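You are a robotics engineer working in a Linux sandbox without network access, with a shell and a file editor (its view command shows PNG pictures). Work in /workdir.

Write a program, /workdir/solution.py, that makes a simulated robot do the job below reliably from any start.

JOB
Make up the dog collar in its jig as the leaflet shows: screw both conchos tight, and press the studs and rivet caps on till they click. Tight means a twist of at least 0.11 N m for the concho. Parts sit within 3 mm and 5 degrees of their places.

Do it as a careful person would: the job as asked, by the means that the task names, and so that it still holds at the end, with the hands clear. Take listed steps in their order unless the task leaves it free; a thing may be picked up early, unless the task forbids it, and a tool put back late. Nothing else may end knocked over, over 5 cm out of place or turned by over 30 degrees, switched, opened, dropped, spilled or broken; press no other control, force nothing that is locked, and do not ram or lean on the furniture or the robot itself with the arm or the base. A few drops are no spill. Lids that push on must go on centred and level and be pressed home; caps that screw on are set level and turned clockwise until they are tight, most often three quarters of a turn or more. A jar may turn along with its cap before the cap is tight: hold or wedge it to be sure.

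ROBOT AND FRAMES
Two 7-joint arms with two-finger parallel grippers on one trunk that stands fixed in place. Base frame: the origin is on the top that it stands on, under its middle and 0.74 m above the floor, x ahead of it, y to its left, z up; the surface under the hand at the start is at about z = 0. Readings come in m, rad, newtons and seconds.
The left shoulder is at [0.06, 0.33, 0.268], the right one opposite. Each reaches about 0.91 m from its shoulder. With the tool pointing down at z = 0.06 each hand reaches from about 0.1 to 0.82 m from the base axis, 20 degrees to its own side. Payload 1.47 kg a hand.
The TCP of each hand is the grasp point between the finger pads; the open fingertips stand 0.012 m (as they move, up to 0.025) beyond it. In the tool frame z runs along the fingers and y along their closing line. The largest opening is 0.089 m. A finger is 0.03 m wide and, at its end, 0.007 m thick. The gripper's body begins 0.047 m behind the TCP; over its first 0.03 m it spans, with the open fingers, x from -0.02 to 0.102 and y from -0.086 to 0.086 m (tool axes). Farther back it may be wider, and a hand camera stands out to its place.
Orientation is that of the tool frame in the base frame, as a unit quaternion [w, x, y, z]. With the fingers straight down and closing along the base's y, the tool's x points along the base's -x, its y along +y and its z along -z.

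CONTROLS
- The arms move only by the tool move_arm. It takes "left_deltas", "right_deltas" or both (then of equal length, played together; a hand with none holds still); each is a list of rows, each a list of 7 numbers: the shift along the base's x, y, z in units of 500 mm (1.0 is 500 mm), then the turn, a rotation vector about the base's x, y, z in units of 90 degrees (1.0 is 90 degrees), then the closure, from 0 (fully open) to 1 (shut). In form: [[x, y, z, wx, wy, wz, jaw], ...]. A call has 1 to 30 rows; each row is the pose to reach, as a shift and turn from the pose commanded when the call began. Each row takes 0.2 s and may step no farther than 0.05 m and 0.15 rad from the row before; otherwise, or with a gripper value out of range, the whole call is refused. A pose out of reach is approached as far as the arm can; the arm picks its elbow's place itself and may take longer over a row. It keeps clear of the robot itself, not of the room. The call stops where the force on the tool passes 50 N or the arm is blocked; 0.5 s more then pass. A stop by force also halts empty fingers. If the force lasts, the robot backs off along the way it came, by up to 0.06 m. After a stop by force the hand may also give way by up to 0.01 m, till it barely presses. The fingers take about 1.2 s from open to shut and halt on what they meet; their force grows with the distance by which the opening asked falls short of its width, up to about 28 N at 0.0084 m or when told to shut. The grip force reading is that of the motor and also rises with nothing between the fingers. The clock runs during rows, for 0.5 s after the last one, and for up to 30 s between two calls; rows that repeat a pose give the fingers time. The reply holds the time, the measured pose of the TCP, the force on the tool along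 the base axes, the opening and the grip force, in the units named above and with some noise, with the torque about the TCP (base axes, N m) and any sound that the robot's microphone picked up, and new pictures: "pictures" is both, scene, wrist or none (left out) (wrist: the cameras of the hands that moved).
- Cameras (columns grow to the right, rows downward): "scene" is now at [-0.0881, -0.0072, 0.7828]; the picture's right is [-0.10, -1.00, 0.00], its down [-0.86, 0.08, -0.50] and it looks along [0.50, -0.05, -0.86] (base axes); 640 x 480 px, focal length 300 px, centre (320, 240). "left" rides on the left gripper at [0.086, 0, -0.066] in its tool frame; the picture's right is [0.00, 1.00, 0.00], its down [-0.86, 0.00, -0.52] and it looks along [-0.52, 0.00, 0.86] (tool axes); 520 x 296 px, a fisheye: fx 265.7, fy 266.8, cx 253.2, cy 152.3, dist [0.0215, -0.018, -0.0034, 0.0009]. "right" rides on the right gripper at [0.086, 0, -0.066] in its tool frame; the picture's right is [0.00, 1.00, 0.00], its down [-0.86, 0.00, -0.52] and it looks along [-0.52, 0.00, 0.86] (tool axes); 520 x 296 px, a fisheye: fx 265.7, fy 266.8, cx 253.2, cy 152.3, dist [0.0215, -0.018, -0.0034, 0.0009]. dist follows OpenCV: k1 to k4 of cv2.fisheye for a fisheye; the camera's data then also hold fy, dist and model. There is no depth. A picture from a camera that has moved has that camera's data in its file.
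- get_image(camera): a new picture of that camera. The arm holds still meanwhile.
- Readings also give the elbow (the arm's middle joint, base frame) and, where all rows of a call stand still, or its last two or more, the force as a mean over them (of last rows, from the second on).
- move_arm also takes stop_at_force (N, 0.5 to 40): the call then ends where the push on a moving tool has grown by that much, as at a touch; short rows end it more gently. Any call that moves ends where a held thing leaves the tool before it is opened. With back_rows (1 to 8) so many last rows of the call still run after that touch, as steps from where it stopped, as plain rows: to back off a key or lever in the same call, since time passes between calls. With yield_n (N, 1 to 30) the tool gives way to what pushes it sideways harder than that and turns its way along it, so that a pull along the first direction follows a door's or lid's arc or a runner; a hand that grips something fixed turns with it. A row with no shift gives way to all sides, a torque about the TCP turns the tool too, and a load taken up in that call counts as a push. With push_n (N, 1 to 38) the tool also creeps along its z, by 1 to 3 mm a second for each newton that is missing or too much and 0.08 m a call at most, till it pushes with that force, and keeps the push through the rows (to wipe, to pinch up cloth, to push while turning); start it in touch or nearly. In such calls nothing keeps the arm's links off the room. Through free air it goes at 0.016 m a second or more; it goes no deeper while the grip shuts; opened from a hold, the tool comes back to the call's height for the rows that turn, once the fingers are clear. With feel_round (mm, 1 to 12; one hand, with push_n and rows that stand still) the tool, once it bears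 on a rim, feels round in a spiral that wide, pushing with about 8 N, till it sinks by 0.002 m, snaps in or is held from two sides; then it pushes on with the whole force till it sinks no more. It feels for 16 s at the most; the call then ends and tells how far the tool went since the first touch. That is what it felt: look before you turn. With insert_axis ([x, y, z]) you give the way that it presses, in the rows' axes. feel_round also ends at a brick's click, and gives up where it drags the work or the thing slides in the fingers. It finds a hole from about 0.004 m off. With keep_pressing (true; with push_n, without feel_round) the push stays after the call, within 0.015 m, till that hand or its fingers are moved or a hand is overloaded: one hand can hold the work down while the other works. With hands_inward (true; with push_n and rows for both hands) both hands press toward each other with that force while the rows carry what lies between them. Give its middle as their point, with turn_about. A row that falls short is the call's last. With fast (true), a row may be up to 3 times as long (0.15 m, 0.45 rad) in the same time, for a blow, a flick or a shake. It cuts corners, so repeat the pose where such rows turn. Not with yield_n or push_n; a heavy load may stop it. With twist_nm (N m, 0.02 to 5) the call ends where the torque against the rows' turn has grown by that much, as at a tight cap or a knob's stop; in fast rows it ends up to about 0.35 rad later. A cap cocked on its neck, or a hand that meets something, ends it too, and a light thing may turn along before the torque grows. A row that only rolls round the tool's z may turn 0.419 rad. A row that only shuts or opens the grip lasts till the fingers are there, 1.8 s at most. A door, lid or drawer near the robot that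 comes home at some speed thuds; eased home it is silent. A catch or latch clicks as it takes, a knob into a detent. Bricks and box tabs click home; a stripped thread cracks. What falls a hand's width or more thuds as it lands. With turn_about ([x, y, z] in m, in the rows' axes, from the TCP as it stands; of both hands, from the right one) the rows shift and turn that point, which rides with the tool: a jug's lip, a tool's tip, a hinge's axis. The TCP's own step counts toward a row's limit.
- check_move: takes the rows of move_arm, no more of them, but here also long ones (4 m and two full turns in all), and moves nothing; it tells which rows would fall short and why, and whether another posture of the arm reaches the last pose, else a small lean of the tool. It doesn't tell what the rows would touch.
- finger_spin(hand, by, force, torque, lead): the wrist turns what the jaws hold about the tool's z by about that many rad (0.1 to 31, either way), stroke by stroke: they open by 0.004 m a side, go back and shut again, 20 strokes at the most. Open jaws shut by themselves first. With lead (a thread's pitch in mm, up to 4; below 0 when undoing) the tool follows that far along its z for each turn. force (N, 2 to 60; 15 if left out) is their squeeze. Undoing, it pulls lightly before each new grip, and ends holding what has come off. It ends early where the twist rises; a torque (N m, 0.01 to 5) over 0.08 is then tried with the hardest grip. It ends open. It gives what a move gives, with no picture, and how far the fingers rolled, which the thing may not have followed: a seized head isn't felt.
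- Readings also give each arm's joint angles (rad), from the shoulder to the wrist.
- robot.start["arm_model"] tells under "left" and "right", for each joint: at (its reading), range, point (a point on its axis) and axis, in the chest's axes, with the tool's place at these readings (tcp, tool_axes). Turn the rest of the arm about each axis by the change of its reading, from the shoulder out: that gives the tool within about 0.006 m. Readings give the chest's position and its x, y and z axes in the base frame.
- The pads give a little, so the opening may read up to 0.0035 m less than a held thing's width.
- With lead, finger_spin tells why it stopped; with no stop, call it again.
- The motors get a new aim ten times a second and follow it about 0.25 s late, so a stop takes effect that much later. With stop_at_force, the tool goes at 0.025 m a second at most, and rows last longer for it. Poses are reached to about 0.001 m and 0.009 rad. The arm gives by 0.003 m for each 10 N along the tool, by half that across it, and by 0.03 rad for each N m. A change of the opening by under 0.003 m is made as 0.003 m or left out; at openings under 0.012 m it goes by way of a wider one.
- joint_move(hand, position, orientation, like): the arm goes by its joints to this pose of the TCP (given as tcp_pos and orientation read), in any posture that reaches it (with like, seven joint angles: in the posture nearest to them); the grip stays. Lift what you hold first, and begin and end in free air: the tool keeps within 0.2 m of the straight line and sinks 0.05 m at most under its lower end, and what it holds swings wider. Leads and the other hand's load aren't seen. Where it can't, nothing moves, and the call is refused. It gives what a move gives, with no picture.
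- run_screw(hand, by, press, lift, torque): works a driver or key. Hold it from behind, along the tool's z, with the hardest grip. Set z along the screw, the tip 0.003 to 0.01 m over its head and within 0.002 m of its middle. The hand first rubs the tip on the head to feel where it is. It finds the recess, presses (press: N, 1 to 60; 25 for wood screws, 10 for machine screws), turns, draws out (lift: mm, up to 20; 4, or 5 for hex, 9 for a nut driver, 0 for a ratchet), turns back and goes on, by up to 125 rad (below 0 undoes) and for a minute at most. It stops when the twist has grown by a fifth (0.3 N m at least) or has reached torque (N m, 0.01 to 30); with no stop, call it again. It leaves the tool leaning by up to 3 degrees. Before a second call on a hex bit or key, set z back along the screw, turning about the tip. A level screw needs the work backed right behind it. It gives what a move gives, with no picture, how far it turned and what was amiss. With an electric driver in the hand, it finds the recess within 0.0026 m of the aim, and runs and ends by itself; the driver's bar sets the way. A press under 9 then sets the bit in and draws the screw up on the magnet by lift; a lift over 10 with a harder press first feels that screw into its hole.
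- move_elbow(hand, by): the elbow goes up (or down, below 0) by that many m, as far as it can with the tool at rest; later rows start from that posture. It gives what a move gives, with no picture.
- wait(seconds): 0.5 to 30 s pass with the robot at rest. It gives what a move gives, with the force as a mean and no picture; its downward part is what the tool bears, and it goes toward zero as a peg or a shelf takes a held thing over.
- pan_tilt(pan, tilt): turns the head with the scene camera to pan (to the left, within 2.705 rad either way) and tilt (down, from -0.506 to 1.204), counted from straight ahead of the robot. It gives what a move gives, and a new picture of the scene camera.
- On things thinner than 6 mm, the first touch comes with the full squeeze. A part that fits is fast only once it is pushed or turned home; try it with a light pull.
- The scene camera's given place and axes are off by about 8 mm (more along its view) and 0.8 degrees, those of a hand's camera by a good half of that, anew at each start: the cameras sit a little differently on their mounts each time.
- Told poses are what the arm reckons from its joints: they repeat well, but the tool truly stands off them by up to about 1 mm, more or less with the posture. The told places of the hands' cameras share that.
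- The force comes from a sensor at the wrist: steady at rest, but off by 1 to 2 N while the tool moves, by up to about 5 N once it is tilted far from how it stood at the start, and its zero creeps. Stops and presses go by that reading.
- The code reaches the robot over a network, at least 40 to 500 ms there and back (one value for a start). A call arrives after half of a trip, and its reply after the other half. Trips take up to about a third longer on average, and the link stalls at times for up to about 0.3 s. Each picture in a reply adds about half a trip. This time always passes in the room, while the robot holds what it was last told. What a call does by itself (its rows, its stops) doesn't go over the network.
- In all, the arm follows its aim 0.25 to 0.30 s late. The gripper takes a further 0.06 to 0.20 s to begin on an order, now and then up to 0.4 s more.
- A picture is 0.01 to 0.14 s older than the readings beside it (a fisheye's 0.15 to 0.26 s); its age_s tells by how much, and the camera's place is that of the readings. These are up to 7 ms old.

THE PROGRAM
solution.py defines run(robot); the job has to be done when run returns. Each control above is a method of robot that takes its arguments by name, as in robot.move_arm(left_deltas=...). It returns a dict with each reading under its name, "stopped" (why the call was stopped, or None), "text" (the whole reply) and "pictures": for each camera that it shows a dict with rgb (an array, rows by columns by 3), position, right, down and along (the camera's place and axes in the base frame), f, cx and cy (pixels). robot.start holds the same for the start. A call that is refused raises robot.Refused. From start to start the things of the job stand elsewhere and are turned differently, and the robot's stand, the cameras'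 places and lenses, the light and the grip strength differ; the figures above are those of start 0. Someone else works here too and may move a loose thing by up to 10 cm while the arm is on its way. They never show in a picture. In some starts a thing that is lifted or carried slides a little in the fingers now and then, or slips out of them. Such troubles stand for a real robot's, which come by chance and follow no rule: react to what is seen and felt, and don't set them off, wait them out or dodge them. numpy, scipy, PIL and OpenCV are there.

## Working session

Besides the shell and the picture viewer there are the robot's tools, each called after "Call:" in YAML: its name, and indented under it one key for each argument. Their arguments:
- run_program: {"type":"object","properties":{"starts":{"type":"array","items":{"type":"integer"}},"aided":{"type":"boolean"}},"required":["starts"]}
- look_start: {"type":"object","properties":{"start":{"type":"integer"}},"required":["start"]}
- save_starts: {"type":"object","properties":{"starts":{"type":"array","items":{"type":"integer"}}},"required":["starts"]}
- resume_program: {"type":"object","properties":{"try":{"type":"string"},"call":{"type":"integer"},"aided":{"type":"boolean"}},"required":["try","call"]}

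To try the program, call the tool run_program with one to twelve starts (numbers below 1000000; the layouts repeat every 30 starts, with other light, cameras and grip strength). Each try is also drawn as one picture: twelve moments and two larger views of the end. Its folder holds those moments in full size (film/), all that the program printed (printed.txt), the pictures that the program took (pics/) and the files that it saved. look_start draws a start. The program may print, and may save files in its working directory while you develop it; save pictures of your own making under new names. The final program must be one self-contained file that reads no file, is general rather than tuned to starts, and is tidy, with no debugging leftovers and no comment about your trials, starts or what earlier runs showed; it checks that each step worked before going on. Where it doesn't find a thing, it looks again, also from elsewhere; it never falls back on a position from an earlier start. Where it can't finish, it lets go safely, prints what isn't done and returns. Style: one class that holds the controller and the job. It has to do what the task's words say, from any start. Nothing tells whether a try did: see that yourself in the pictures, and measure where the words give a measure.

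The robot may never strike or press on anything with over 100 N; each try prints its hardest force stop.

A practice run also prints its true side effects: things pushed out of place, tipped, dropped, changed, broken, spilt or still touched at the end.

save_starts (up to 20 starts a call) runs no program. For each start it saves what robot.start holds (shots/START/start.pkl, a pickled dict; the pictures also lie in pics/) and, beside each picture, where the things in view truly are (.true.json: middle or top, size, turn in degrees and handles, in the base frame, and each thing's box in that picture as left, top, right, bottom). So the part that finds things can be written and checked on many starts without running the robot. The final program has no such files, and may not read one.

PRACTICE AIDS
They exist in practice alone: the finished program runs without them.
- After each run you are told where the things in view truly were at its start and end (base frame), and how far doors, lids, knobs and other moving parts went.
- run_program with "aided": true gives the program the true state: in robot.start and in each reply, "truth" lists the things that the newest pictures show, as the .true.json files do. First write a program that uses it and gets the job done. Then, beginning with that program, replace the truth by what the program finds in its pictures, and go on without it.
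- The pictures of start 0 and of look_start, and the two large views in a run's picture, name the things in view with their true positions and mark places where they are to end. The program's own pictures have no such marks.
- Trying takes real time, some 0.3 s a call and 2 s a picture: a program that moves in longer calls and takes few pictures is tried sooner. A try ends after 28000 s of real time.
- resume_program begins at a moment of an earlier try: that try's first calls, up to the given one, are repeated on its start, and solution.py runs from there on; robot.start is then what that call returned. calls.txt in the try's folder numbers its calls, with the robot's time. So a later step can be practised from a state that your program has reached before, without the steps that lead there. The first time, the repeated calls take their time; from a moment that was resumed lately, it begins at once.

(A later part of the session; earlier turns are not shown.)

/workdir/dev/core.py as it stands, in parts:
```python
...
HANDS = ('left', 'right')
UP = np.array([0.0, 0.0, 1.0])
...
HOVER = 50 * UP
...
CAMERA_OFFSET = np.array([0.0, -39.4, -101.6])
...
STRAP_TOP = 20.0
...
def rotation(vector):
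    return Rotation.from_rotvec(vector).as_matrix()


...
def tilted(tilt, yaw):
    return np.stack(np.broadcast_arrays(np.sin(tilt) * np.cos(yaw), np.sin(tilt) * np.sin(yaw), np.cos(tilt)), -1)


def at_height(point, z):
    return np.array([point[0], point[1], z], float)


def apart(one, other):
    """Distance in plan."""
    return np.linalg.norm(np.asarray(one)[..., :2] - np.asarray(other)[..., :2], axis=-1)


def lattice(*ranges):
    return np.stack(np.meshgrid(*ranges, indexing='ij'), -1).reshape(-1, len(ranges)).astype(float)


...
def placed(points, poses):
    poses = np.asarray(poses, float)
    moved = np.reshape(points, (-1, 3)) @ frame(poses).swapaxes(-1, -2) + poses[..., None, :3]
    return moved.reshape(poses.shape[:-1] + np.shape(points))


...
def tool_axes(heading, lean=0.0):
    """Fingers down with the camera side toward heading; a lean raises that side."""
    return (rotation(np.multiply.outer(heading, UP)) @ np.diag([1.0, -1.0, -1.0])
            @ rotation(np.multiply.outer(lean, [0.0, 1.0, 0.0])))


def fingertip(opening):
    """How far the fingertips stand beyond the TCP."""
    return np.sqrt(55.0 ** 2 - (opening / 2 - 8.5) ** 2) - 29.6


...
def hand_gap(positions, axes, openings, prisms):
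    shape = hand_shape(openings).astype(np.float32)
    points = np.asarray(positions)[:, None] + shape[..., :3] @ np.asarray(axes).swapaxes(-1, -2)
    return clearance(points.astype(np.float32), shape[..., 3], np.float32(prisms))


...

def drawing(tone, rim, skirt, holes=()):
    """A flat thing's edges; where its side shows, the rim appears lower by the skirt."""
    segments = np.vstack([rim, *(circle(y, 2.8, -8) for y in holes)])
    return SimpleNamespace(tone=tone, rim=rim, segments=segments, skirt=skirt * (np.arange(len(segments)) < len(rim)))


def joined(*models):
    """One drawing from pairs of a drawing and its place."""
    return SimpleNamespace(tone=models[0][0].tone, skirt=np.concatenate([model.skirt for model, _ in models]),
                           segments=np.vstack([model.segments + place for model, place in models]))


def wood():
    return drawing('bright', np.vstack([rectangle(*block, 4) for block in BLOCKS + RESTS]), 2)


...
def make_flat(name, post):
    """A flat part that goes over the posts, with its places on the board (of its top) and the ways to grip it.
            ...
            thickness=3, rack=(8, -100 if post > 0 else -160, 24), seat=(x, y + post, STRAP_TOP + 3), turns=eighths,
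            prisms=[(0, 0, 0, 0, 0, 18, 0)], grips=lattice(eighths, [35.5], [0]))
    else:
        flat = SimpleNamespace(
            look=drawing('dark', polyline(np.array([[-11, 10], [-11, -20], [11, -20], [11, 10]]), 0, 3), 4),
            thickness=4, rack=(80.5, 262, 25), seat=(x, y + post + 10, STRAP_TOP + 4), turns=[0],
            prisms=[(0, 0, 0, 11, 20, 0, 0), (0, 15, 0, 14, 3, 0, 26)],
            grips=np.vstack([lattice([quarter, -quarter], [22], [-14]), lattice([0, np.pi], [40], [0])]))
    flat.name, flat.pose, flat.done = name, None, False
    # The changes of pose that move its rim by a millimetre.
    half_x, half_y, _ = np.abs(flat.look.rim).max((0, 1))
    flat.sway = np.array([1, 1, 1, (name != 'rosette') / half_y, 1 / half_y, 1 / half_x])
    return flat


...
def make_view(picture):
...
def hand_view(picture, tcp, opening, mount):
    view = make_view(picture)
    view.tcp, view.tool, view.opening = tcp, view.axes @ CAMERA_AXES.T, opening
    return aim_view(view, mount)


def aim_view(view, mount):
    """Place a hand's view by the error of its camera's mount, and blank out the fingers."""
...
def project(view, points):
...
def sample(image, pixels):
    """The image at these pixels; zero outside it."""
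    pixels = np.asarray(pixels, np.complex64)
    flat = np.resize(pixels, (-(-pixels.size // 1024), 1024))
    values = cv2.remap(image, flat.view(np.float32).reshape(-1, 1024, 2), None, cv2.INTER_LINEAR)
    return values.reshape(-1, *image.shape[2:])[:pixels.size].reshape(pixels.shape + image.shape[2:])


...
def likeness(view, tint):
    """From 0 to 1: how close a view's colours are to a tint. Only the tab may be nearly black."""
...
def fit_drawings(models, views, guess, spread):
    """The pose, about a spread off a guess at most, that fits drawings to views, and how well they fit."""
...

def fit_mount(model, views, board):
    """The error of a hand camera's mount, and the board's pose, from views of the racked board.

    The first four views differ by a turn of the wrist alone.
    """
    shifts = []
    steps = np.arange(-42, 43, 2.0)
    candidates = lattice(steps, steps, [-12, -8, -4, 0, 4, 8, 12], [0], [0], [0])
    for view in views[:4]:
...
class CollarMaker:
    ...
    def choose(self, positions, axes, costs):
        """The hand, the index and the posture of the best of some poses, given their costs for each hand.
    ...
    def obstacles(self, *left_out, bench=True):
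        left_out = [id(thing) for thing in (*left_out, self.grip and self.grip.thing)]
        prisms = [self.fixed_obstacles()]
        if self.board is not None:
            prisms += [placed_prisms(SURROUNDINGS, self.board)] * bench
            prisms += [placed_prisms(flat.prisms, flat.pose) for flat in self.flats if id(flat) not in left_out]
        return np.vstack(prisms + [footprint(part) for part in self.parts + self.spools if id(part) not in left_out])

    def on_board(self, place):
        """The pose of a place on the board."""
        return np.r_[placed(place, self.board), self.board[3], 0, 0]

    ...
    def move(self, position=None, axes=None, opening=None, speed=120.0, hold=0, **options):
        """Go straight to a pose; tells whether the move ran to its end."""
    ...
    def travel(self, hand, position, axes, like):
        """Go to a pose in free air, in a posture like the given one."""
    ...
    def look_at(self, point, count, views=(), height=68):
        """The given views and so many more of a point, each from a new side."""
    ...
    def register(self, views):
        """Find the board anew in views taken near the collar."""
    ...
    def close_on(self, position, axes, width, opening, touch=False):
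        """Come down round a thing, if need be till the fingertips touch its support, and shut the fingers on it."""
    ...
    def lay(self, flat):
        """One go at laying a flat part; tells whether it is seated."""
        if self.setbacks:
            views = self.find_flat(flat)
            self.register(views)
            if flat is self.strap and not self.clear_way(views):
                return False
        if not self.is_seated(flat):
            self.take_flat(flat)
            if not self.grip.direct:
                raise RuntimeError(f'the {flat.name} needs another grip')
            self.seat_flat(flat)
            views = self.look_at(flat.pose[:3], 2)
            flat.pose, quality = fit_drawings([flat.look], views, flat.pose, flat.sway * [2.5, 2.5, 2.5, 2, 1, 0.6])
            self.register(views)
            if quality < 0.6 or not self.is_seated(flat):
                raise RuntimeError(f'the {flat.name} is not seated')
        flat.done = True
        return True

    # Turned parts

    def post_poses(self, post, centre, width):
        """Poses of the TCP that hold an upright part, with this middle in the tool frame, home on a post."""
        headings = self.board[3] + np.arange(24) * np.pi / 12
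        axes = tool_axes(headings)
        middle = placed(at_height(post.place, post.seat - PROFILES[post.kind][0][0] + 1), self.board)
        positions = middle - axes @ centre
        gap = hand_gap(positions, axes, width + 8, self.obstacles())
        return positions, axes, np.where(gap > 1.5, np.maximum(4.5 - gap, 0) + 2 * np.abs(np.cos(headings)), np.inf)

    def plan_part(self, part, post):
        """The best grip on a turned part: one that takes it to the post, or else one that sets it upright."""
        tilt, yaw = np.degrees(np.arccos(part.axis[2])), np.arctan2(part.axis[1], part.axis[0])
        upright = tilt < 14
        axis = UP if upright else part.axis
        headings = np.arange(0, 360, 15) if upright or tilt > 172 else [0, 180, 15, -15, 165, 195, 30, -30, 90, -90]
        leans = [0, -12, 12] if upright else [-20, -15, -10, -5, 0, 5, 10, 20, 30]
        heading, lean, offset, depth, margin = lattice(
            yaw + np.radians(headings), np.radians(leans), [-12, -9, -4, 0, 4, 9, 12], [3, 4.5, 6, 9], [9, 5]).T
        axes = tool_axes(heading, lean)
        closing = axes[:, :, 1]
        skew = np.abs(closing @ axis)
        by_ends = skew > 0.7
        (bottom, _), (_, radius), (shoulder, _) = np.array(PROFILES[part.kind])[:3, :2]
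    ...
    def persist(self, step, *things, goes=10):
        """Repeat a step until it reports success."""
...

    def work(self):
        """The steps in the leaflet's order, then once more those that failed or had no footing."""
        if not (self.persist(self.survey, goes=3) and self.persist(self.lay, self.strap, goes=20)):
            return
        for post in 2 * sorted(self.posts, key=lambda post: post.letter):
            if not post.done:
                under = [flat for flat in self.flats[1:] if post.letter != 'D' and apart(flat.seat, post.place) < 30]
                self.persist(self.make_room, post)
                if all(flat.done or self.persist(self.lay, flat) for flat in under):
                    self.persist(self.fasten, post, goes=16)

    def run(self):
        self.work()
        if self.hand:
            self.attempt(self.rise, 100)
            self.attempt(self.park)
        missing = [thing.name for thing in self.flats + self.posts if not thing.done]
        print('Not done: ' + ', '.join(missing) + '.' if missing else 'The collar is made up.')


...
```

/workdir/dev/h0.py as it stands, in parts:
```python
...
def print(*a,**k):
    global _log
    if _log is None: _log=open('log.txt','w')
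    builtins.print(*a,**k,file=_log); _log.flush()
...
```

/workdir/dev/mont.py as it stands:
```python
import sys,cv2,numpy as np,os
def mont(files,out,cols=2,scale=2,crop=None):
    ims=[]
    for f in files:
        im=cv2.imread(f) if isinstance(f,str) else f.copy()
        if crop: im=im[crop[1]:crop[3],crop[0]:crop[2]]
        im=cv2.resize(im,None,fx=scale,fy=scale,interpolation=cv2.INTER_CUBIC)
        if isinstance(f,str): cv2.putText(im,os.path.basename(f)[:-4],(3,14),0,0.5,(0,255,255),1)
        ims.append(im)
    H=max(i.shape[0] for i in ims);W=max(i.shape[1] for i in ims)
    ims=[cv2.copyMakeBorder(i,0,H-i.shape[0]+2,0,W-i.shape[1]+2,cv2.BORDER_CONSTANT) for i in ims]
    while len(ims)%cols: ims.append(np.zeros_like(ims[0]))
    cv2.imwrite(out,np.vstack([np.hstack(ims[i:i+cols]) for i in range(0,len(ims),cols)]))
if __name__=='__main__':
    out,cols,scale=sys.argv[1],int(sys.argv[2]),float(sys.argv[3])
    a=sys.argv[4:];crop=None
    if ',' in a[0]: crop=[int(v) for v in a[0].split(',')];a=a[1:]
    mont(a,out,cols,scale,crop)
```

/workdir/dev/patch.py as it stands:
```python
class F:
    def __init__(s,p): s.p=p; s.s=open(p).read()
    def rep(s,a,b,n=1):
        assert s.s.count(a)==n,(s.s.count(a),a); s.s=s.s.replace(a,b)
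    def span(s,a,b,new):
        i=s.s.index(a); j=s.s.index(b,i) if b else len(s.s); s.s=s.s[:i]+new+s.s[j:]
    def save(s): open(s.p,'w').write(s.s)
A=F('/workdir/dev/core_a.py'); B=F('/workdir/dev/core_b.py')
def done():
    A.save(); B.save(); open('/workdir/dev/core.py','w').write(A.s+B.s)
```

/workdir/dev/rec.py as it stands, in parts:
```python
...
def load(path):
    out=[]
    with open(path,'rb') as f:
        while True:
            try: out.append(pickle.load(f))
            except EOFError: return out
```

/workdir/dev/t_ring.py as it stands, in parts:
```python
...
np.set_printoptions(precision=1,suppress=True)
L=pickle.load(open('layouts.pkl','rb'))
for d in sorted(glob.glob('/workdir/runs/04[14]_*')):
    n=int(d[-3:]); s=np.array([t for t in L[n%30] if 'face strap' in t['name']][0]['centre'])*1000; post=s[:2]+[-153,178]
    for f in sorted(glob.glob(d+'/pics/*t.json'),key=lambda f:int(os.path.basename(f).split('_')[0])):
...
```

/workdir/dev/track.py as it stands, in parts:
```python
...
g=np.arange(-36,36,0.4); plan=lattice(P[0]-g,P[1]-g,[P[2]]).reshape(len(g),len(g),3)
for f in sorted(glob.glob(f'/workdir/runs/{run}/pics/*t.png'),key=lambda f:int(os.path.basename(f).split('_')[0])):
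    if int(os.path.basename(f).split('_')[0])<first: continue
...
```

View /workdir/dev/m289.png

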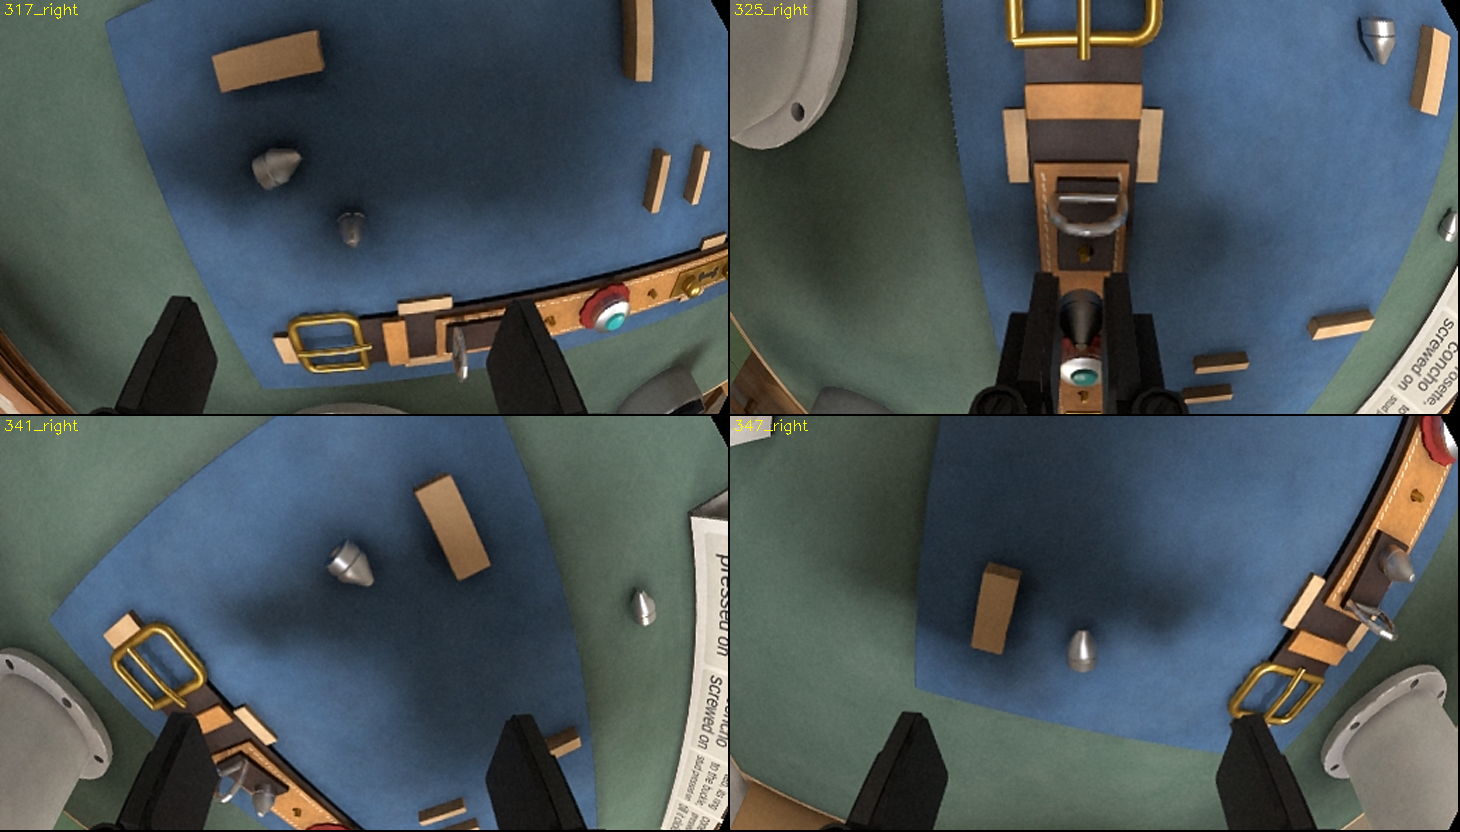

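```bash
cd /workdir && cat > dev/t_scal.py <<'EOF'
import sys,glob,json,os,pickle,cv2,numpy as np
from core import *
from mont import mont
L=pickle.load(open('layouts.pkl','rb')); ims=[]
def phase(v,P):
    g=np.arange(-26,26,0.3); plan=lattice(P[0]+g,P[1]+g,[P[2]]).reshape(len(g),len(g),3); px=project(v,plan)
    red=sample(likeness(v,'rosette'),px)>0.3; red=cv2.morphologyEx(np.uint8(red),cv2.MORPH_OPEN,np.ones((3,3)))
    if red.sum()<2500: return None
    (cy,cx),r=cv2.minEnclosingCircle(cv2.findNonZero(red))
    if abs(r*0.3-18.5)>2: return None
    C=np.array([P[0]-26+cx*0.3,P[1]-26+cy*0.3,P[2]]); a=np.arange(360)*np.pi/180; rr=np.arange(14.5,21,0.2)
    pts=C+tilted(np.pi/2,a)[:,None]*rr[:,None]; R=(sample(likeness(v,'rosette'),project(v,pts))>0.3).sum(1)*0.2
    ok=cv2.erode(np.uint8(R>1)[None],np.ones((1,15)))[0]>0; R=R-np.convolve(np.r_[R[-15:],R,R[:14]],np.ones(30)/30,'valid'); F=np.fft.fft(R*ok)/max(ok.sum(),1)*2
    k=8+np.argmax(np.abs(F[8:20])); return k,-np.degrees(np.angle(F[12]))/12,abs(F[12]),ok.mean(),sample(v.rgb,px)[...,::-1]
for run,y in (('044_start282',96),('044_start288',96),('044_start278',96),('041_start267',-96),('041_start274',96),('041_start277',-96)):
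    d='/workdir/runs/'+run; s=np.array([t for t in L[int(run[-3:])%30] if 'face strap' in t['name']][0]['centre'])*1000; out=[]; row=[]
    for f in sorted(glob.glob(d+'/pics/*t.png'),key=lambda f:int(os.path.basename(f).split('_')[0])):
        v=make_view(dict(json.load(open(f[:-3]+'json')),rgb=cv2.imread(f)[...,::-1])); P=np.r_[s[:2]+[-153,12+y],23]; px=project(v,P)
        if 30<px.real<490 and 25<px.imag<270 and np.linalg.norm(v.origin-P)<215:
            r=phase(v,P)
            if r and r[2]>0.25 and r[3]>0.35:
                out.append(f'{os.path.basename(f)[:3]}:{r[1]:+.0f}(k{r[0]})'); im=r[4].copy(); cv2.putText(im,run[-3:]+' '+out[-1][:-5],(2,12),0,0.45,(0,255,255),1); row.append(im)
    print(run,*out[:14]); ims+=(row+[np.zeros((174,174,3),np.uint8)]*8)[:8]
mont(ims,'/workdir/dev/scal.png',8,1)
EOF
dev/py t_scal.py; awk '$1>=272 && $1<=302{printf "%s:%s:%s ", $1, $2, substr($4,1,1)}' runs/044_start289/calls.txt
```

```text
044_start282 221:-7(k12) 254:-8(k12) 367:-7(k12) 383:-5(k12) 410:-14(k12) 419:-8(k12) 473:-8(k12) 535:-7(k12) 537:-3(k12) 547:-7(k12)
044_start288 197:-5(k12) 199:-5(k12) 216:-5(k12) 320:+2(k12) 322:-7(k12) 475:-5(k12) 493:-6(k12)
044_start278 200:-0(k12) 219:+1(k12) 321:-0(k12) 323:-1(k12) 345:-0(k12) 405:+1(k12) 463:+0(k12) 649:-1(k12)
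041_start267 322:+10(k12) 325:+10(k12) 355:+9(k14) 357:+8(k12) 378:+9(k12) 388:+9(k11) 455:+8(k12) 647:+9(k11) 671:+9(k12) 682:+9(k12)
041_start274 214:-3(k12) 216:-2(k12) 223:-2(k12) 346:-2(k12) 446:-2(k12) 467:-4(k12)
041_start277 324:+0(k12) 327:+1(k12) 369:+1(k12) 800:+2(k12) 802:+3(k12) 806:+3(k12)
272:733.1:m 273:736.6:j 274:737.6:m 275:741.3:j 276:742.4:m 277:745.6:m 278:748.2:m 279:750.0:m 280:751.5:m 281:752.9:m 282:754.9:j 283:756.6:j 284:757.7:m 285:758.7:m 286:761.8:m 287:762.8:m 288:763.9:m 289:766.0:m 290:767.6:m 291:768.7:m 292:770.7:m 293:773.0:m 294:774.4:m 295:775.8:m 296:777.5:m 297:778.5:m 298:780.1:j 299:782.3:m 300:784.4:j 301:785.5:m 302:789.4:j 
```

View /workdir/dev/scal.png

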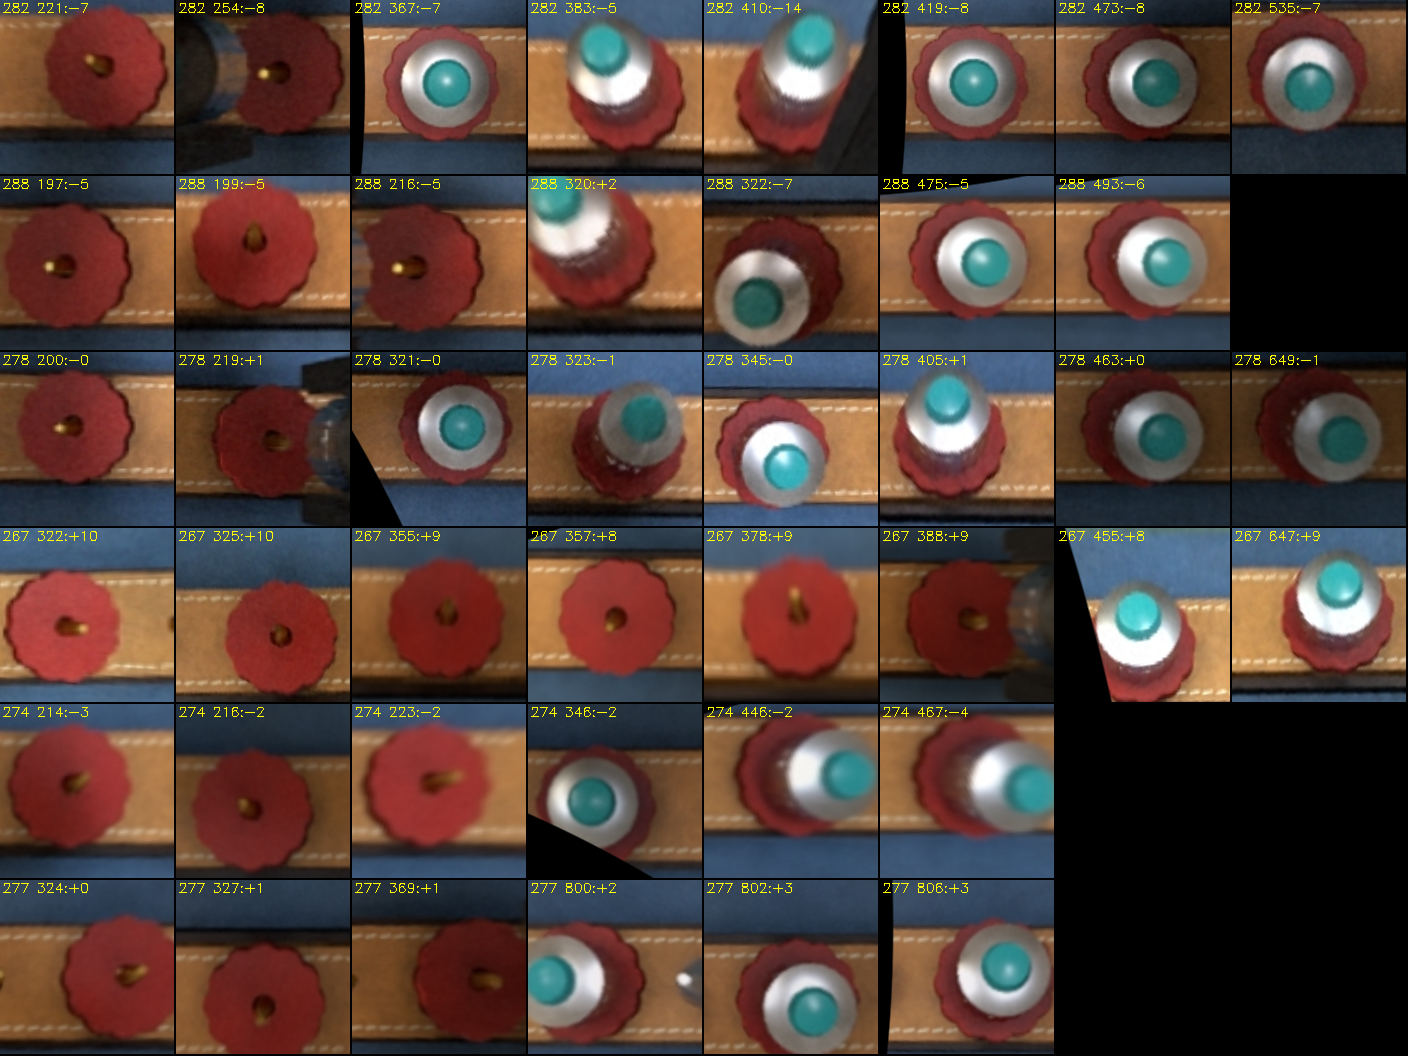

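```bash
cd /workdir && cat > dev/p_tmp.py <<'EOF'
from patch import *
A.rep('''def drawing(tone, rim, skirt, holes=()):''','''def scallops():
    """Round a rosette, with its twelve lobes."""
    angles = np.linspace(0, 2 * np.pi, 73)
    corners = tilted(np.pi / 2, angles) * (16.7 + 1.3 * np.abs(np.cos(6 * angles)))[:, None]
    return np.stack([corners[:-1], corners[1:]], 1)


def drawing(tone, rim, skirt, holes=()):''')
A.rep('''    flat.name, flat.pose, flat.done = name, None, False
''','''    flat.name, flat.pose, flat.done, flat.askew = name, None, False, False
''')
A.rep('''def fit_mount(model, views, board):''','''def fit_swivelled(flat, views, seat):
    """The pose of a flat part that may have turned on its single post, and how well it fits."""
    look = drawing('red', scallops(), 2.5) if flat.name == 'rosette' else flat.look
    starts = seat + np.outer(np.linspace(-0.2, 0.2, 5), np.eye(6)[3])
    fits = [fit_drawings([look], views, start, [1.2, 1.2, 0.5, 0.08, 0, 0]) for start in starts]
    return max(fits, key=lambda fit: fit[1])


def fit_mount(model, views, board):''')
B.rep('''        flat.done = True
        return True

''','''        flat.done = True
        return True

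    def straighten(self, flat, post):
        """One go at turning a flat part into line on its single post; tells whether it lies straight."""
        views = self.look_at(flat.pose[:3], 3)
        self.register(views)
        pose, quality = fit_swivelled(flat, views, self.on_board(flat.seat))
        if quality < 0.5:
            raise RuntimeError(f'the turn of the {flat.name} is not to be made out')
        turn = pose[3] - self.board[3]
        if abs(turn) < 0.05:
            return True
        width = flat.grips[0, 1]
        hole = placed([0, post.place[1] - flat.seat[1], 0], pose)
        position = at_height(hole, STRAP_TOP + 0.5 + fingertip(width))
        positions, axes = np.array([position] * 2), tool_axes(pose[3] + np.array([1, -1]) * np.pi / 2)
        gap = hand_gap(positions, axes, width + 9, self.obstacles(flat))
        hand, best, posture = self.choose(positions, axes, dict.fromkeys(HANDS, np.where(gap > 1.2, 0, np.inf)))
        self.travel(hand, position + HOVER, axes[best], posture)
        self.close_on(position, axes[best], width, width + 9)
        self.move(axes=rotation(-turn * UP) @ axes[best], hold=2)
        self.move(opening=width + 9, hold=3)
        self.move(position + HOVER, speed=80)
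        return False

''')
B.rep('''                if all(flat.done or self.persist(self.lay, flat) for flat in under):
                    self.persist(self.fasten, post, goes=16)
''','''                if all(flat.done or self.persist(self.lay, flat) for flat in under):
                    self.finish(post, under)
''')
B.rep('''    def work(self):''','''    def finish(self, post, under):
        """Fasten a post. A rosette is set straight beforehand; the tab afterwards, as it may turn under its stud."""
        if post.letter == 'B' and not post.covered:
            under[0].askew = not self.persist(self.straighten, under[0], post, goes=4)
        self.persist(self.fasten, post, goes=16)
        if post.letter == 'C' and post.done:
            under[0].askew = not self.persist(self.straighten, under[0], post, goes=6)

    def work(self):''')
B.rep('''if not thing.done]
''','''if not thing.done]
        missing += [f'straightening the {flat.name}' for flat in self.flats if flat.askew]
''')
done()
EOF
dev/py p_tmp.py && awk 'length>120{print FNR": "length}' dev/core.py; cat > dev/t_swiv.py <<'EOF'
import sys,glob,json,os,pickle,cv2,time,numpy as np
from core import *
L=pickle.load(open('layouts.pkl','rb'))
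T={265:(0,0,0),266:(-1,0,0),267:(0,9,0),268:(0,0,0),270:(0,1,1),272:(0,0,0),273:(0,0,1),274:(-3,-3,0),275:(0,-1,0),276:(-3,0,0),277:(0,3,0),278:(0,0,-1),279:(0,0,0),280:(-2,0,0),281:(0,0,-1),282:(-7,-1,-1),283:(2,0,0),284:(0,0,-1),285:(-1,0,0),286:(-1,1,1),287:(0,0,-1),288:(-6,0,-1),289:(2,2,6)}
for n in list(T)[int(sys.argv[1])::2]:
    d=glob.glob(f'/workdir/runs/04[14]_start{n}')[0]; s=np.array([t for t in L[n%30] if 'face strap' in t['name']][0]['centre'])*1000
    board=np.r_[s[:2]-[83,0],0,0,0,0]; V=[]
    for f in sorted(glob.glob(d+'/pics/*t.png'),key=lambda f:int(os.path.basename(f).split('_')[0]))[2:130]:
        p=dict(json.load(open(f[:-3]+'json')),rgb=cv2.imread(f)[...,::-1]); v=make_view(p); v=hand_view(p,v.origin-v.axes@CAMERA_OFFSET,89,np.zeros(6)); v.hand=f[:-4].split('_')[-1]; V.append(v)
    strap,plate=make_flat('strap',0),make_flat('plate',0); racked=joined((wood(),0),(strap.look,strap.rack),(plate.look,plate.rack))
    for h in HANDS:
        W=[v for v in V if v.hand==h]; mount,b,q=fit_mount(racked,W[:7],board); [aim_view(v,mount) for v in W]
    out=[]
    for flat,t in zip((make_flat('rosette',96),make_flat('rosette',-96),make_flat('tab',166)),T[n]):
        seat=np.r_[placed(flat.seat,b),b[3],0,0]
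        I=[i for i,v in enumerate(V[:-2]) if apart(v.tcp,seat)<22 and v.tcp[2]<72 and all(apart(w.tcp,seat)<68 and 86<w.tcp[2]<96 for w in V[i+1:i+3])]
        if not I: out.append('   -   '); continue
        t0=time.time(); p,q=fit_swivelled(flat,V[I[0]+1:I[0]+3],seat); out.append(f'{np.degrees(p[3]-b[3]):+5.1f} (end {t:+d}) q{q:.2f} |')
    print(n,*out,f'{time.time()-t0:.1f}s',flush=True)
EOF
(dev/py t_swiv.py 0 & dev/py t_swiv.py 1; wait) 2>&1 | sort
```

```text
265  +0.8 (end +0) q1.02 |  -1.4 (end +0) q1.01 |  +0.6 (end +0) q1.27 | 0.3s
266  -0.8 (end -1) q1.00 |  -0.1 (end +0) q1.08 |  +0.0 (end +0) q1.24 | 0.3s
267  -0.1 (end +0) q1.09 |  +8.4 (end +9) q1.13 |  +0.2 (end +0) q1.27 | 0.3s
268  +0.2 (end +0) q1.08 |  +0.6 (end +0) q1.06 |  -0.3 (end +0) q1.19 | 0.3s
270  +0.8 (end +0) q1.00 |  +0.8 (end +1) q1.04 |  +0.6 (end +1) q1.23 | 0.3s
272  +0.4 (end +0) q0.99 |  +1.1 (end +0) q1.11 |  -0.1 (end +0) q1.21 | 0.3s
273  +0.3 (end +0) q0.97 |  -0.6 (end +0) q1.09 |  +1.4 (end +1) q1.26 | 0.3s
274  -2.5 (end -3) q1.06 |  -0.6 (end -3) q1.10 |  +0.2 (end +0) q1.26 | 0.3s
275  +0.2 (end +0) q0.97 |  -0.5 (end -1) q1.05 |  -0.4 (end +0) q1.25 | 0.3s
276  -0.7 (end -3) q1.01 |  -0.6 (end +0) q1.07 |  -0.8 (end +0) q1.30 | 0.3s
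277  +0.5 (end +0) q1.07 |  +0.2 (end +3) q1.08 |  +0.0 (end +0) q1.26 | 0.3s
278  -0.5 (end +0) q1.02 |  +0.1 (end +0) q1.12 |  -1.1 (end -1) q1.41 | 0.3s
279  +1.4 (end +0) q0.93 |  +0.7 (end +0) q1.04 |  +0.5 (end +0) q1.32 | 0.3s
280  -1.4 (end -2) q0.95 |  +0.8 (end +0) q1.08 |  +0.6 (end +0) q1.35 | 0.3s
281  -0.6 (end +0) q0.93 |  +0.6 (end +0) q1.04 |  -0.5 (end -1) q1.34 | 0.3s
282  -8.3 (end -7) q0.99 |  -0.6 (end -1) q1.05 |  -1.3 (end -1) q1.37 | 0.3s
283  +1.1 (end +2) q1.13 |  +0.4 (end +0) q1.10 |  +0.4 (end +0) q1.40 | 0.3s
284  -0.7 (end +0) q1.03 |  -0.2 (end +0) q1.02 |  -0.9 (end -1) q1.17 | 0.3s
285  -1.0 (end -1) q1.05 |  +0.7 (end +0) q0.96 |  -0.3 (end +0) q1.40 | 0.3s
286  -0.8 (end -1) q1.08 |  +0.8 (end +1) q1.14 |  +0.1 (end +1) q1.29 | 0.3s
287  -0.2 (end +0) q1.13 |  -0.2 (end +0) q1.13 |  -1.0 (end -1) q1.40 | 0.3s
288  -5.5 (end -6) q0.99 |  -0.0 (end +0) q1.03 |  -0.8 (end -1) q1.38 | 0.3s
289  +1.7 (end +2) q1.04 |  +1.8 (end +2) q1.08 |  -1.2 (end +6) q1.36 | 0.3s
```

```bash
cd /workdir; ls; cmp solution.py dev/v3_core.txt && echo same; wc -l solution.py dev/core.py; cat dev/cfg.json; cat dev/stub.py; cat dev/wrap.py
```

```text
dev
pics
runs
shots
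solution.py
start0
view
same
  1771 solution.py
  1818 dev/core.py
  3589 total
{"bad":8,"time":1300,"state":"/workdir/dev/state_0059.pkl","exp":"/workdir/dev/exp_271.py","only":["strap","rosette"]}
import sys; sys.path.insert(0,'/workdir/dev')
from wrap import run
"""dev only: runs core with a recorder, a log and saved states"""
import sys,os,pickle,time,traceback,shutil,json
import numpy as np, core
from core import *
np.set_printoptions(precision=1,suppress=True,linewidth=220)
KIND={'rivet cap':'cap','concho':'concho','cone stud':'stud'}
LOG=[None]; BAD=[0]
def log(*a): print(*a,file=LOG[0],flush=True)
class Rec:
    def __init__(s,r,n=0):
        s._r=r; s.start=r.start; s.Refused=r.Refused; s.f=open('rec.pkl','wb'); s.n=n; s.truth=r.start.get('truth') or []; s.last=r.start; s.forces=[]
        s.dump('start',{},r.start)
    def dump(s,name,kw,o):
        o=dict(o)
        if 'pictures' in o: o['pictures']={c:{k:v for k,v in p.items() if k!='rgb'} for c,p in o['pictures'].items()}
        pickle.dump((s.n,name,kw,o),s.f); s.f.flush()
    def __getattr__(s,name):
        fn=getattr(s._r,name)
        def call(**kw):
            s.n+=1
            try: o=fn(**kw)
            except s.Refused as e:
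                s.dump(name,kw,{'refused':str(e)}); log('   REFUSED',s.n,name,e); raise
            if name=='check_move': s.n-=1; return o
            if o.get('truth') and o.get('pictures'): s.truth=o['truth']
            s.last=o; s.dump(name,kw,o); s.forces.append(o[('left' if 'left_deltas' in kw else 'right')+'_wrist_force'])
            odd=[l for l in o['text'].split('\n') if not l.startswith(('time','left_','right_','left joints','right joints','chest','head','truth','picture'))]
            if odd and ((o['stopped'] and 'as much as' not in o['text']) or ('heard' in o['text'] and 'heard: snap' not in o['text']) or 'reach' in o['text'] or name=='finger_spin'):
                h=kw.get('hand') or ('left' if 'left_deltas' in kw else 'right')
                log('   .',s.n,name,np.array(o[h+'_tcp_pos'])*1000,o[h+'_wrist_force'],' | '.join(odd)[:230])
            return o
        return call
def show(x):
    if hasattr(x,'axis') and hasattr(x,'centre') and hasattr(x,'kind'):
        return f'<{x.kind} {x.centre} tilt {np.degrees(np.arccos(np.clip(x.axis[2],-1,1))):.0f} az {np.degrees(np.arctan2(x.axis[1],x.axis[0])):.0f} q {getattr(x,"quality",0):.2f} d {getattr(x,"doubt",0):.2f}>'
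    return getattr(x,'name','')
def pose6(p): return f'{p[:3]} {np.degrees(p[3:])}'
class Dev(CollarMaker):
    resumed=False
    def truth_of(s,thing):
        T=s.robot.truth
        if hasattr(thing,'kind'): c=thing.centre; T=[t for t in T if t['name'] in KIND]
        else: c=thing.pose[:3]; T=[t for t in T if thing.name in t['name']]
        if not T: return ''
        t=min(T,key=lambda t:apart(np.array(t['centre'])*1000,c))
        return f"TRUE {KIND.get(t['name'],'')} {np.array(t['centre'])*1000} tilt {t['tilt']} yaw {t['yaw']} err {c-np.array(t['centre'])*1000}"
    def persist(s,step,*things,goes=10):
        if s.resumed and (not things or things[0].done): return True
        if things and CFG.get('only') and things[0].name not in CFG['only']: return True
        def st(*a):
            with open(f'state_{s.robot.n:04d}.pkl','wb') as f: pickle.dump({k:v for k,v in s.__dict__.items() if k not in('robot','state','faults')},f)
            log(f'== {s.robot.n} t={s.state["time"]:.0f} cpu={time.process_time():.0f}',step.__name__,*map(show,a))
            if s.state['time']>CFG.get('time',2600) or BAD[0]>CFG.get('bad',10): log('!! DEV ABORT'); print('DEV ABORT'); raise SystemExit
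            try: return step(*a)
            except s.faults as e:
                BAD[0]+='another grip' not in str(e)
                if 'no hand' in str(e) and CFG.get('drop') and not CFG.get('scatter'):
                    s.stuck=getattr(s,'stuck',0)+1
                    if s.stuck%2==0: log('!! DEV SKIP'); return True
                log('!! SETBACK',s.robot.n,*[f.name for f in traceback.extract_tb(e.__traceback__)][1:],e); raise
        r=super().persist(st,*things,goes=goes+CFG.get('drop',0))
        if not r: log('!! GAVE UP',*map(show,things))
        if things and things[0].name==CFG.get('until'): raise SystemExit
        return r
    def survey(s):
        r=super().survey(); log(' board',pose6(s.board),'leaflet',pose6(s.leaflet),'mounts',*[np.r_[m[:3],np.degrees(m[3:])] for m in s.mounts.values()])
        for p in s.parts+s.spools: log('  ',show(p))
        if CFG.get('scatter'): s.attempt(s.scatter); s.attempt(s.recover)
        return r
    def scatter(s):
        rnd=np.random.default_rng(int(s.board[0]*1000))
        for i in rnd.permutation([1,2,3])[:rnd.integers(1,3)]:
            f=s.flats[i]; s.take_flat(f); g=s.grip; a=s.aim[1]
            x=83+rnd.normal(0,3) if rnd.random()<0.45 else -70+rnd.uniform(-12,24)
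            y=np.sign(f.rack[1])*rnd.uniform(70,170); P=placed([x,y,38],s.board)-a@g.centre
            s.travel(s.hand,P+15*UP,a,s.choose((P+15*UP)[None],a[None],{s.hand:0})[2]); s.move(P); s.let_go(); s.rise(90)
            log(' SCATTERED',f.name,x,y); f.pose=s.on_board(f.rack)
    def clear_way(s,v):
        r=super().clear_way(v); log(' clear_way',s.robot.n,r,*[f'{f.name} {f.pose[:3]} {s.is_in_the_way(f)}' for f in s.flats[1:]]); return r
    def examine(s,part):
        p=super().examine(part); log(' examined',s.robot.n,show(p),s.truth_of(p)); return p
    def find_flat(s,f):
        try: return super().find_flat(f)
        finally: log(' found',s.robot.n,f.name,pose6(f.pose),s.truth_of(f))
    def register(s,v):
        b=s.board.copy(); super().register(v); log(' register',s.robot.n,pose6(s.board),'change',pose6(s.board-b))
    def take_flat(s,f):
        super().take_flat(f); g=s.grip; log(' holds',f.name,g.centre,f'w {g.width:.0f} sink',g.sink,'lean',g.lean,'margin',g.margin,'direct',g.direct,np.round(g.frame[:,2],2).tolist())
    def seat_flat(s,f):
        k=s.__dict__.setdefault('drops',{}); key=f.name+str(f.seat[1]); k[key]=k.get(key,0)+1
        g=s.grip
        if k[key]<=CFG.get('drop',0) and (f is not s.strap or k[key]<=CFG.get('strap',0)):
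            rnd=np.random.default_rng([k[key],len(k),int(s.board[0]*100)]); p,a=s.aim; share=max(rnd.uniform(-0.2,1),0)
            seat=s.on_board(f.seat)+g.turn*np.eye(6)[3]; A=frame(seat)@g.frame.T; P=at_height(seat[:3]-A@g.centre,p[2])+frame(s.board)@[45*(f is s.strap),0,0]
            mid=p+share*(P-p); mid[2]=max(mid[2],(45+f.thickness*UP-A@g.centre)[2]); A=rotation(share*Rotation.from_matrix(A@a.T).as_rotvec())@a
            s.move(mid,A); s.grip=None; s.move(mid+np.r_[rnd.normal(0,9,2),0],rotation(rnd.normal(0,0.05,3)*[f is not s.strap,1,0])@A,opening=g.width+14,hold=1); s.grip=g; s.let_go(); BAD[0]-=1
            raise RuntimeError('DEV DROP')
        super().seat_flat(f)
    def close_on(s,p,a,w,o,**k):
        try: super().close_on(p,a,w,o,**k)
        finally: log(' closed',s.robot.n,s.hand,'aim',p,'at',s.pose()[0],'x',np.round(a[:,0],2).tolist(),f'width {s.width():.1f} for {w:.1f}')
    def feel_onto(s,p,a,above,entered):
        n=s.robot.n; r=super().feel_onto(p,a,above,entered); log(' felt',s.robot.n,r,'calls',s.robot.n-n,'aim',p,'at',s.pose()[0],f'entered<{entered:.1f}','grip',s.grip and s.grip.centre); return r
    def gauge(s,e):
        h=super().gauge(e); log(' gauged',s.robot.n,f'{h:.1f}'); return h
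    def nudge(s,p):
        log(' NUDGE',s.robot.n,show(p)); super().nudge(p); log(' nudged',s.robot.n,s.pose()[0],show(p))
    def let_go(s):
        g=s.grip; p,a=s.pose(); super().let_go(); log(' let go',s.robot.n,'at',p,f'lean {np.degrees(np.arcsin(a[2,0])):.0f}',show(g.thing),'F',s.state[s.hand+'_wrist_force'])
    def take_part(s,*a):
        super().take_part(*a); g=s.grip; log(' holds',g.centre,np.round(g.axis,2).tolist(),'direct',g.direct,f'margin {g.margin}')
    def press(s,post):
        c=s.clicked; s.robot.forces=[]; r=super().press(post); log(' pressed',s.robot.n,r,'covered',post.covered,'early'*c,*[np.array(f) for f in s.robot.forces if f[2]>3]); return r
CFG=json.load(open('/workdir/dev/cfg.json'))
def spy(name):
    f=getattr(core,name)
    def g(*a,**k):
        r=f(*a,**k); 
        if name=='fit_fallen': log(f'    fallen q {r[1]:.2f}',pose6(r[0]),'from',pose6(a[2]))
        if name=='fit_drawings' and sys._getframe(1).f_code.co_name not in('<genexpr>','fit_fallen'): log('    fit',*[m.tone for m in a[0]],len(a[1]),f'q {r[1]:.2f}','moved',pose6(r[0]-a[2]))
        if name=='fit_mount': log(f'    mount q {r[2]:.2f}',pose6(r[1]))
        return r
    setattr(core,name,g)
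def run(robot):
    LOG[0]=open('log.txt','w'); shutil.copy('/workdir/dev/core.py','core_used.txt'); spy('fit_drawings'); spy('fit_mount'); spy('fit_fallen')
    if CFG.get('plain'):
        ref=json.load(open(CFG['plain']))
        if np.allclose(ref['position'],robot.start['pictures']['scene']['position'],atol=3e-4): CFG.update(drop=0,scatter=0); log('PLAIN')
    if CFG.get('state'):
        m=Dev.__new__(Dev); m.__dict__.update(pickle.load(open(CFG['state'],'rb'))); m.__dict__.setdefault('barred',[]); m.robot=Rec(robot,int(CFG['state'][-8:-4])); m.state=robot.start; m.resumed=True; m.faults=(RuntimeError,robot.Refused)
    else: m=Dev(Rec(robot))
    try: exec(open(CFG['exp']).read(),dict(globals(),m=m)) if CFG.get('exp') else m.run()
    except SystemExit: pass
    except Exception: log(traceback.format_exc()); print(traceback.format_exc()[-600:])
    log('END',m.robot.n,m.state['time'],time.process_time())
```

```bash
cd /workdir; diff dev/v3_core.txt dev/core.py
```

```text
251a252,258
> def scallops():
>     """Round a rosette, with its twelve lobes."""
>     angles = np.linspace(0, 2 * np.pi, 73)
>     corners = tilted(np.pi / 2, angles) * (16.7 + 1.3 * np.abs(np.cos(6 * angles)))[:, None]
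>     return np.stack([corners[:-1], corners[1:]], 1)
> 
> 
303c310
<     flat.name, flat.pose, flat.done = name, None, False
---
>     flat.name, flat.pose, flat.done, flat.askew = name, None, False, False
535a543,550
> def fit_swivelled(flat, views, seat):
>     """The pose of a flat part that may have turned on its single post, and how well it fits."""
>     look = drawing('red', scallops(), 2.5) if flat.name == 'rosette' else flat.look
>     starts = seat + np.outer(np.linspace(-0.2, 0.2, 5), np.eye(6)[3])
>     fits = [fit_drawings([look], views, start, [1.2, 1.2, 0.5, 0.08, 0, 0]) for start in starts]
>     return max(fits, key=lambda fit: fit[1])
> 
> 
1433a1449,1471
>     def straighten(self, flat, post):
>         """One go at turning a flat part into line on its single post; tells whether it lies straight."""
>         views = self.look_at(flat.pose[:3], 3)
>         self.register(views)
>         pose, quality = fit_swivelled(flat, views, self.on_board(flat.seat))
>         if quality < 0.5:
>             raise RuntimeError(f'the turn of the {flat.name} is not to be made out')
>         turn = pose[3] - self.board[3]
>         if abs(turn) < 0.05:
>             return True
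>         width = flat.grips[0, 1]
>         hole = placed([0, post.place[1] - flat.seat[1], 0], pose)
>         position = at_height(hole, STRAP_TOP + 0.5 + fingertip(width))
>         positions, axes = np.array([position] * 2), tool_axes(pose[3] + np.array([1, -1]) * np.pi / 2)
>         gap = hand_gap(positions, axes, width + 9, self.obstacles(flat))
>         hand, best, posture = self.choose(positions, axes, dict.fromkeys(HANDS, np.where(gap > 1.2, 0, np.inf)))
>         self.travel(hand, position + HOVER, axes[best], posture)
>         self.close_on(position, axes[best], width, width + 9)
>         self.move(axes=rotation(-turn * UP) @ axes[best], hold=2)
>         self.move(opening=width + 9, hold=3)
>         self.move(position + HOVER, speed=80)
>         return False
> 
1749a1788,1795
>     def finish(self, post, under):
>         """Fasten a post. A rosette is set straight beforehand; the tab afterwards, as it may turn under its stud."""
>         if post.letter == 'B' and not post.covered:
>             under[0].askew = not self.persist(self.straighten, under[0], post, goes=4)
>         self.persist(self.fasten, post, goes=16)
>         if post.letter == 'C' and post.done:
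>             under[0].askew = not self.persist(self.straighten, under[0], post, goes=6)
> 
1759c1805
<                     self.persist(self.fasten, post, goes=16)
---
>                     self.finish(post, under)
1766a1813
>         missing += [f'straightening the {flat.name}' for flat in self.flats if flat.askew]
```

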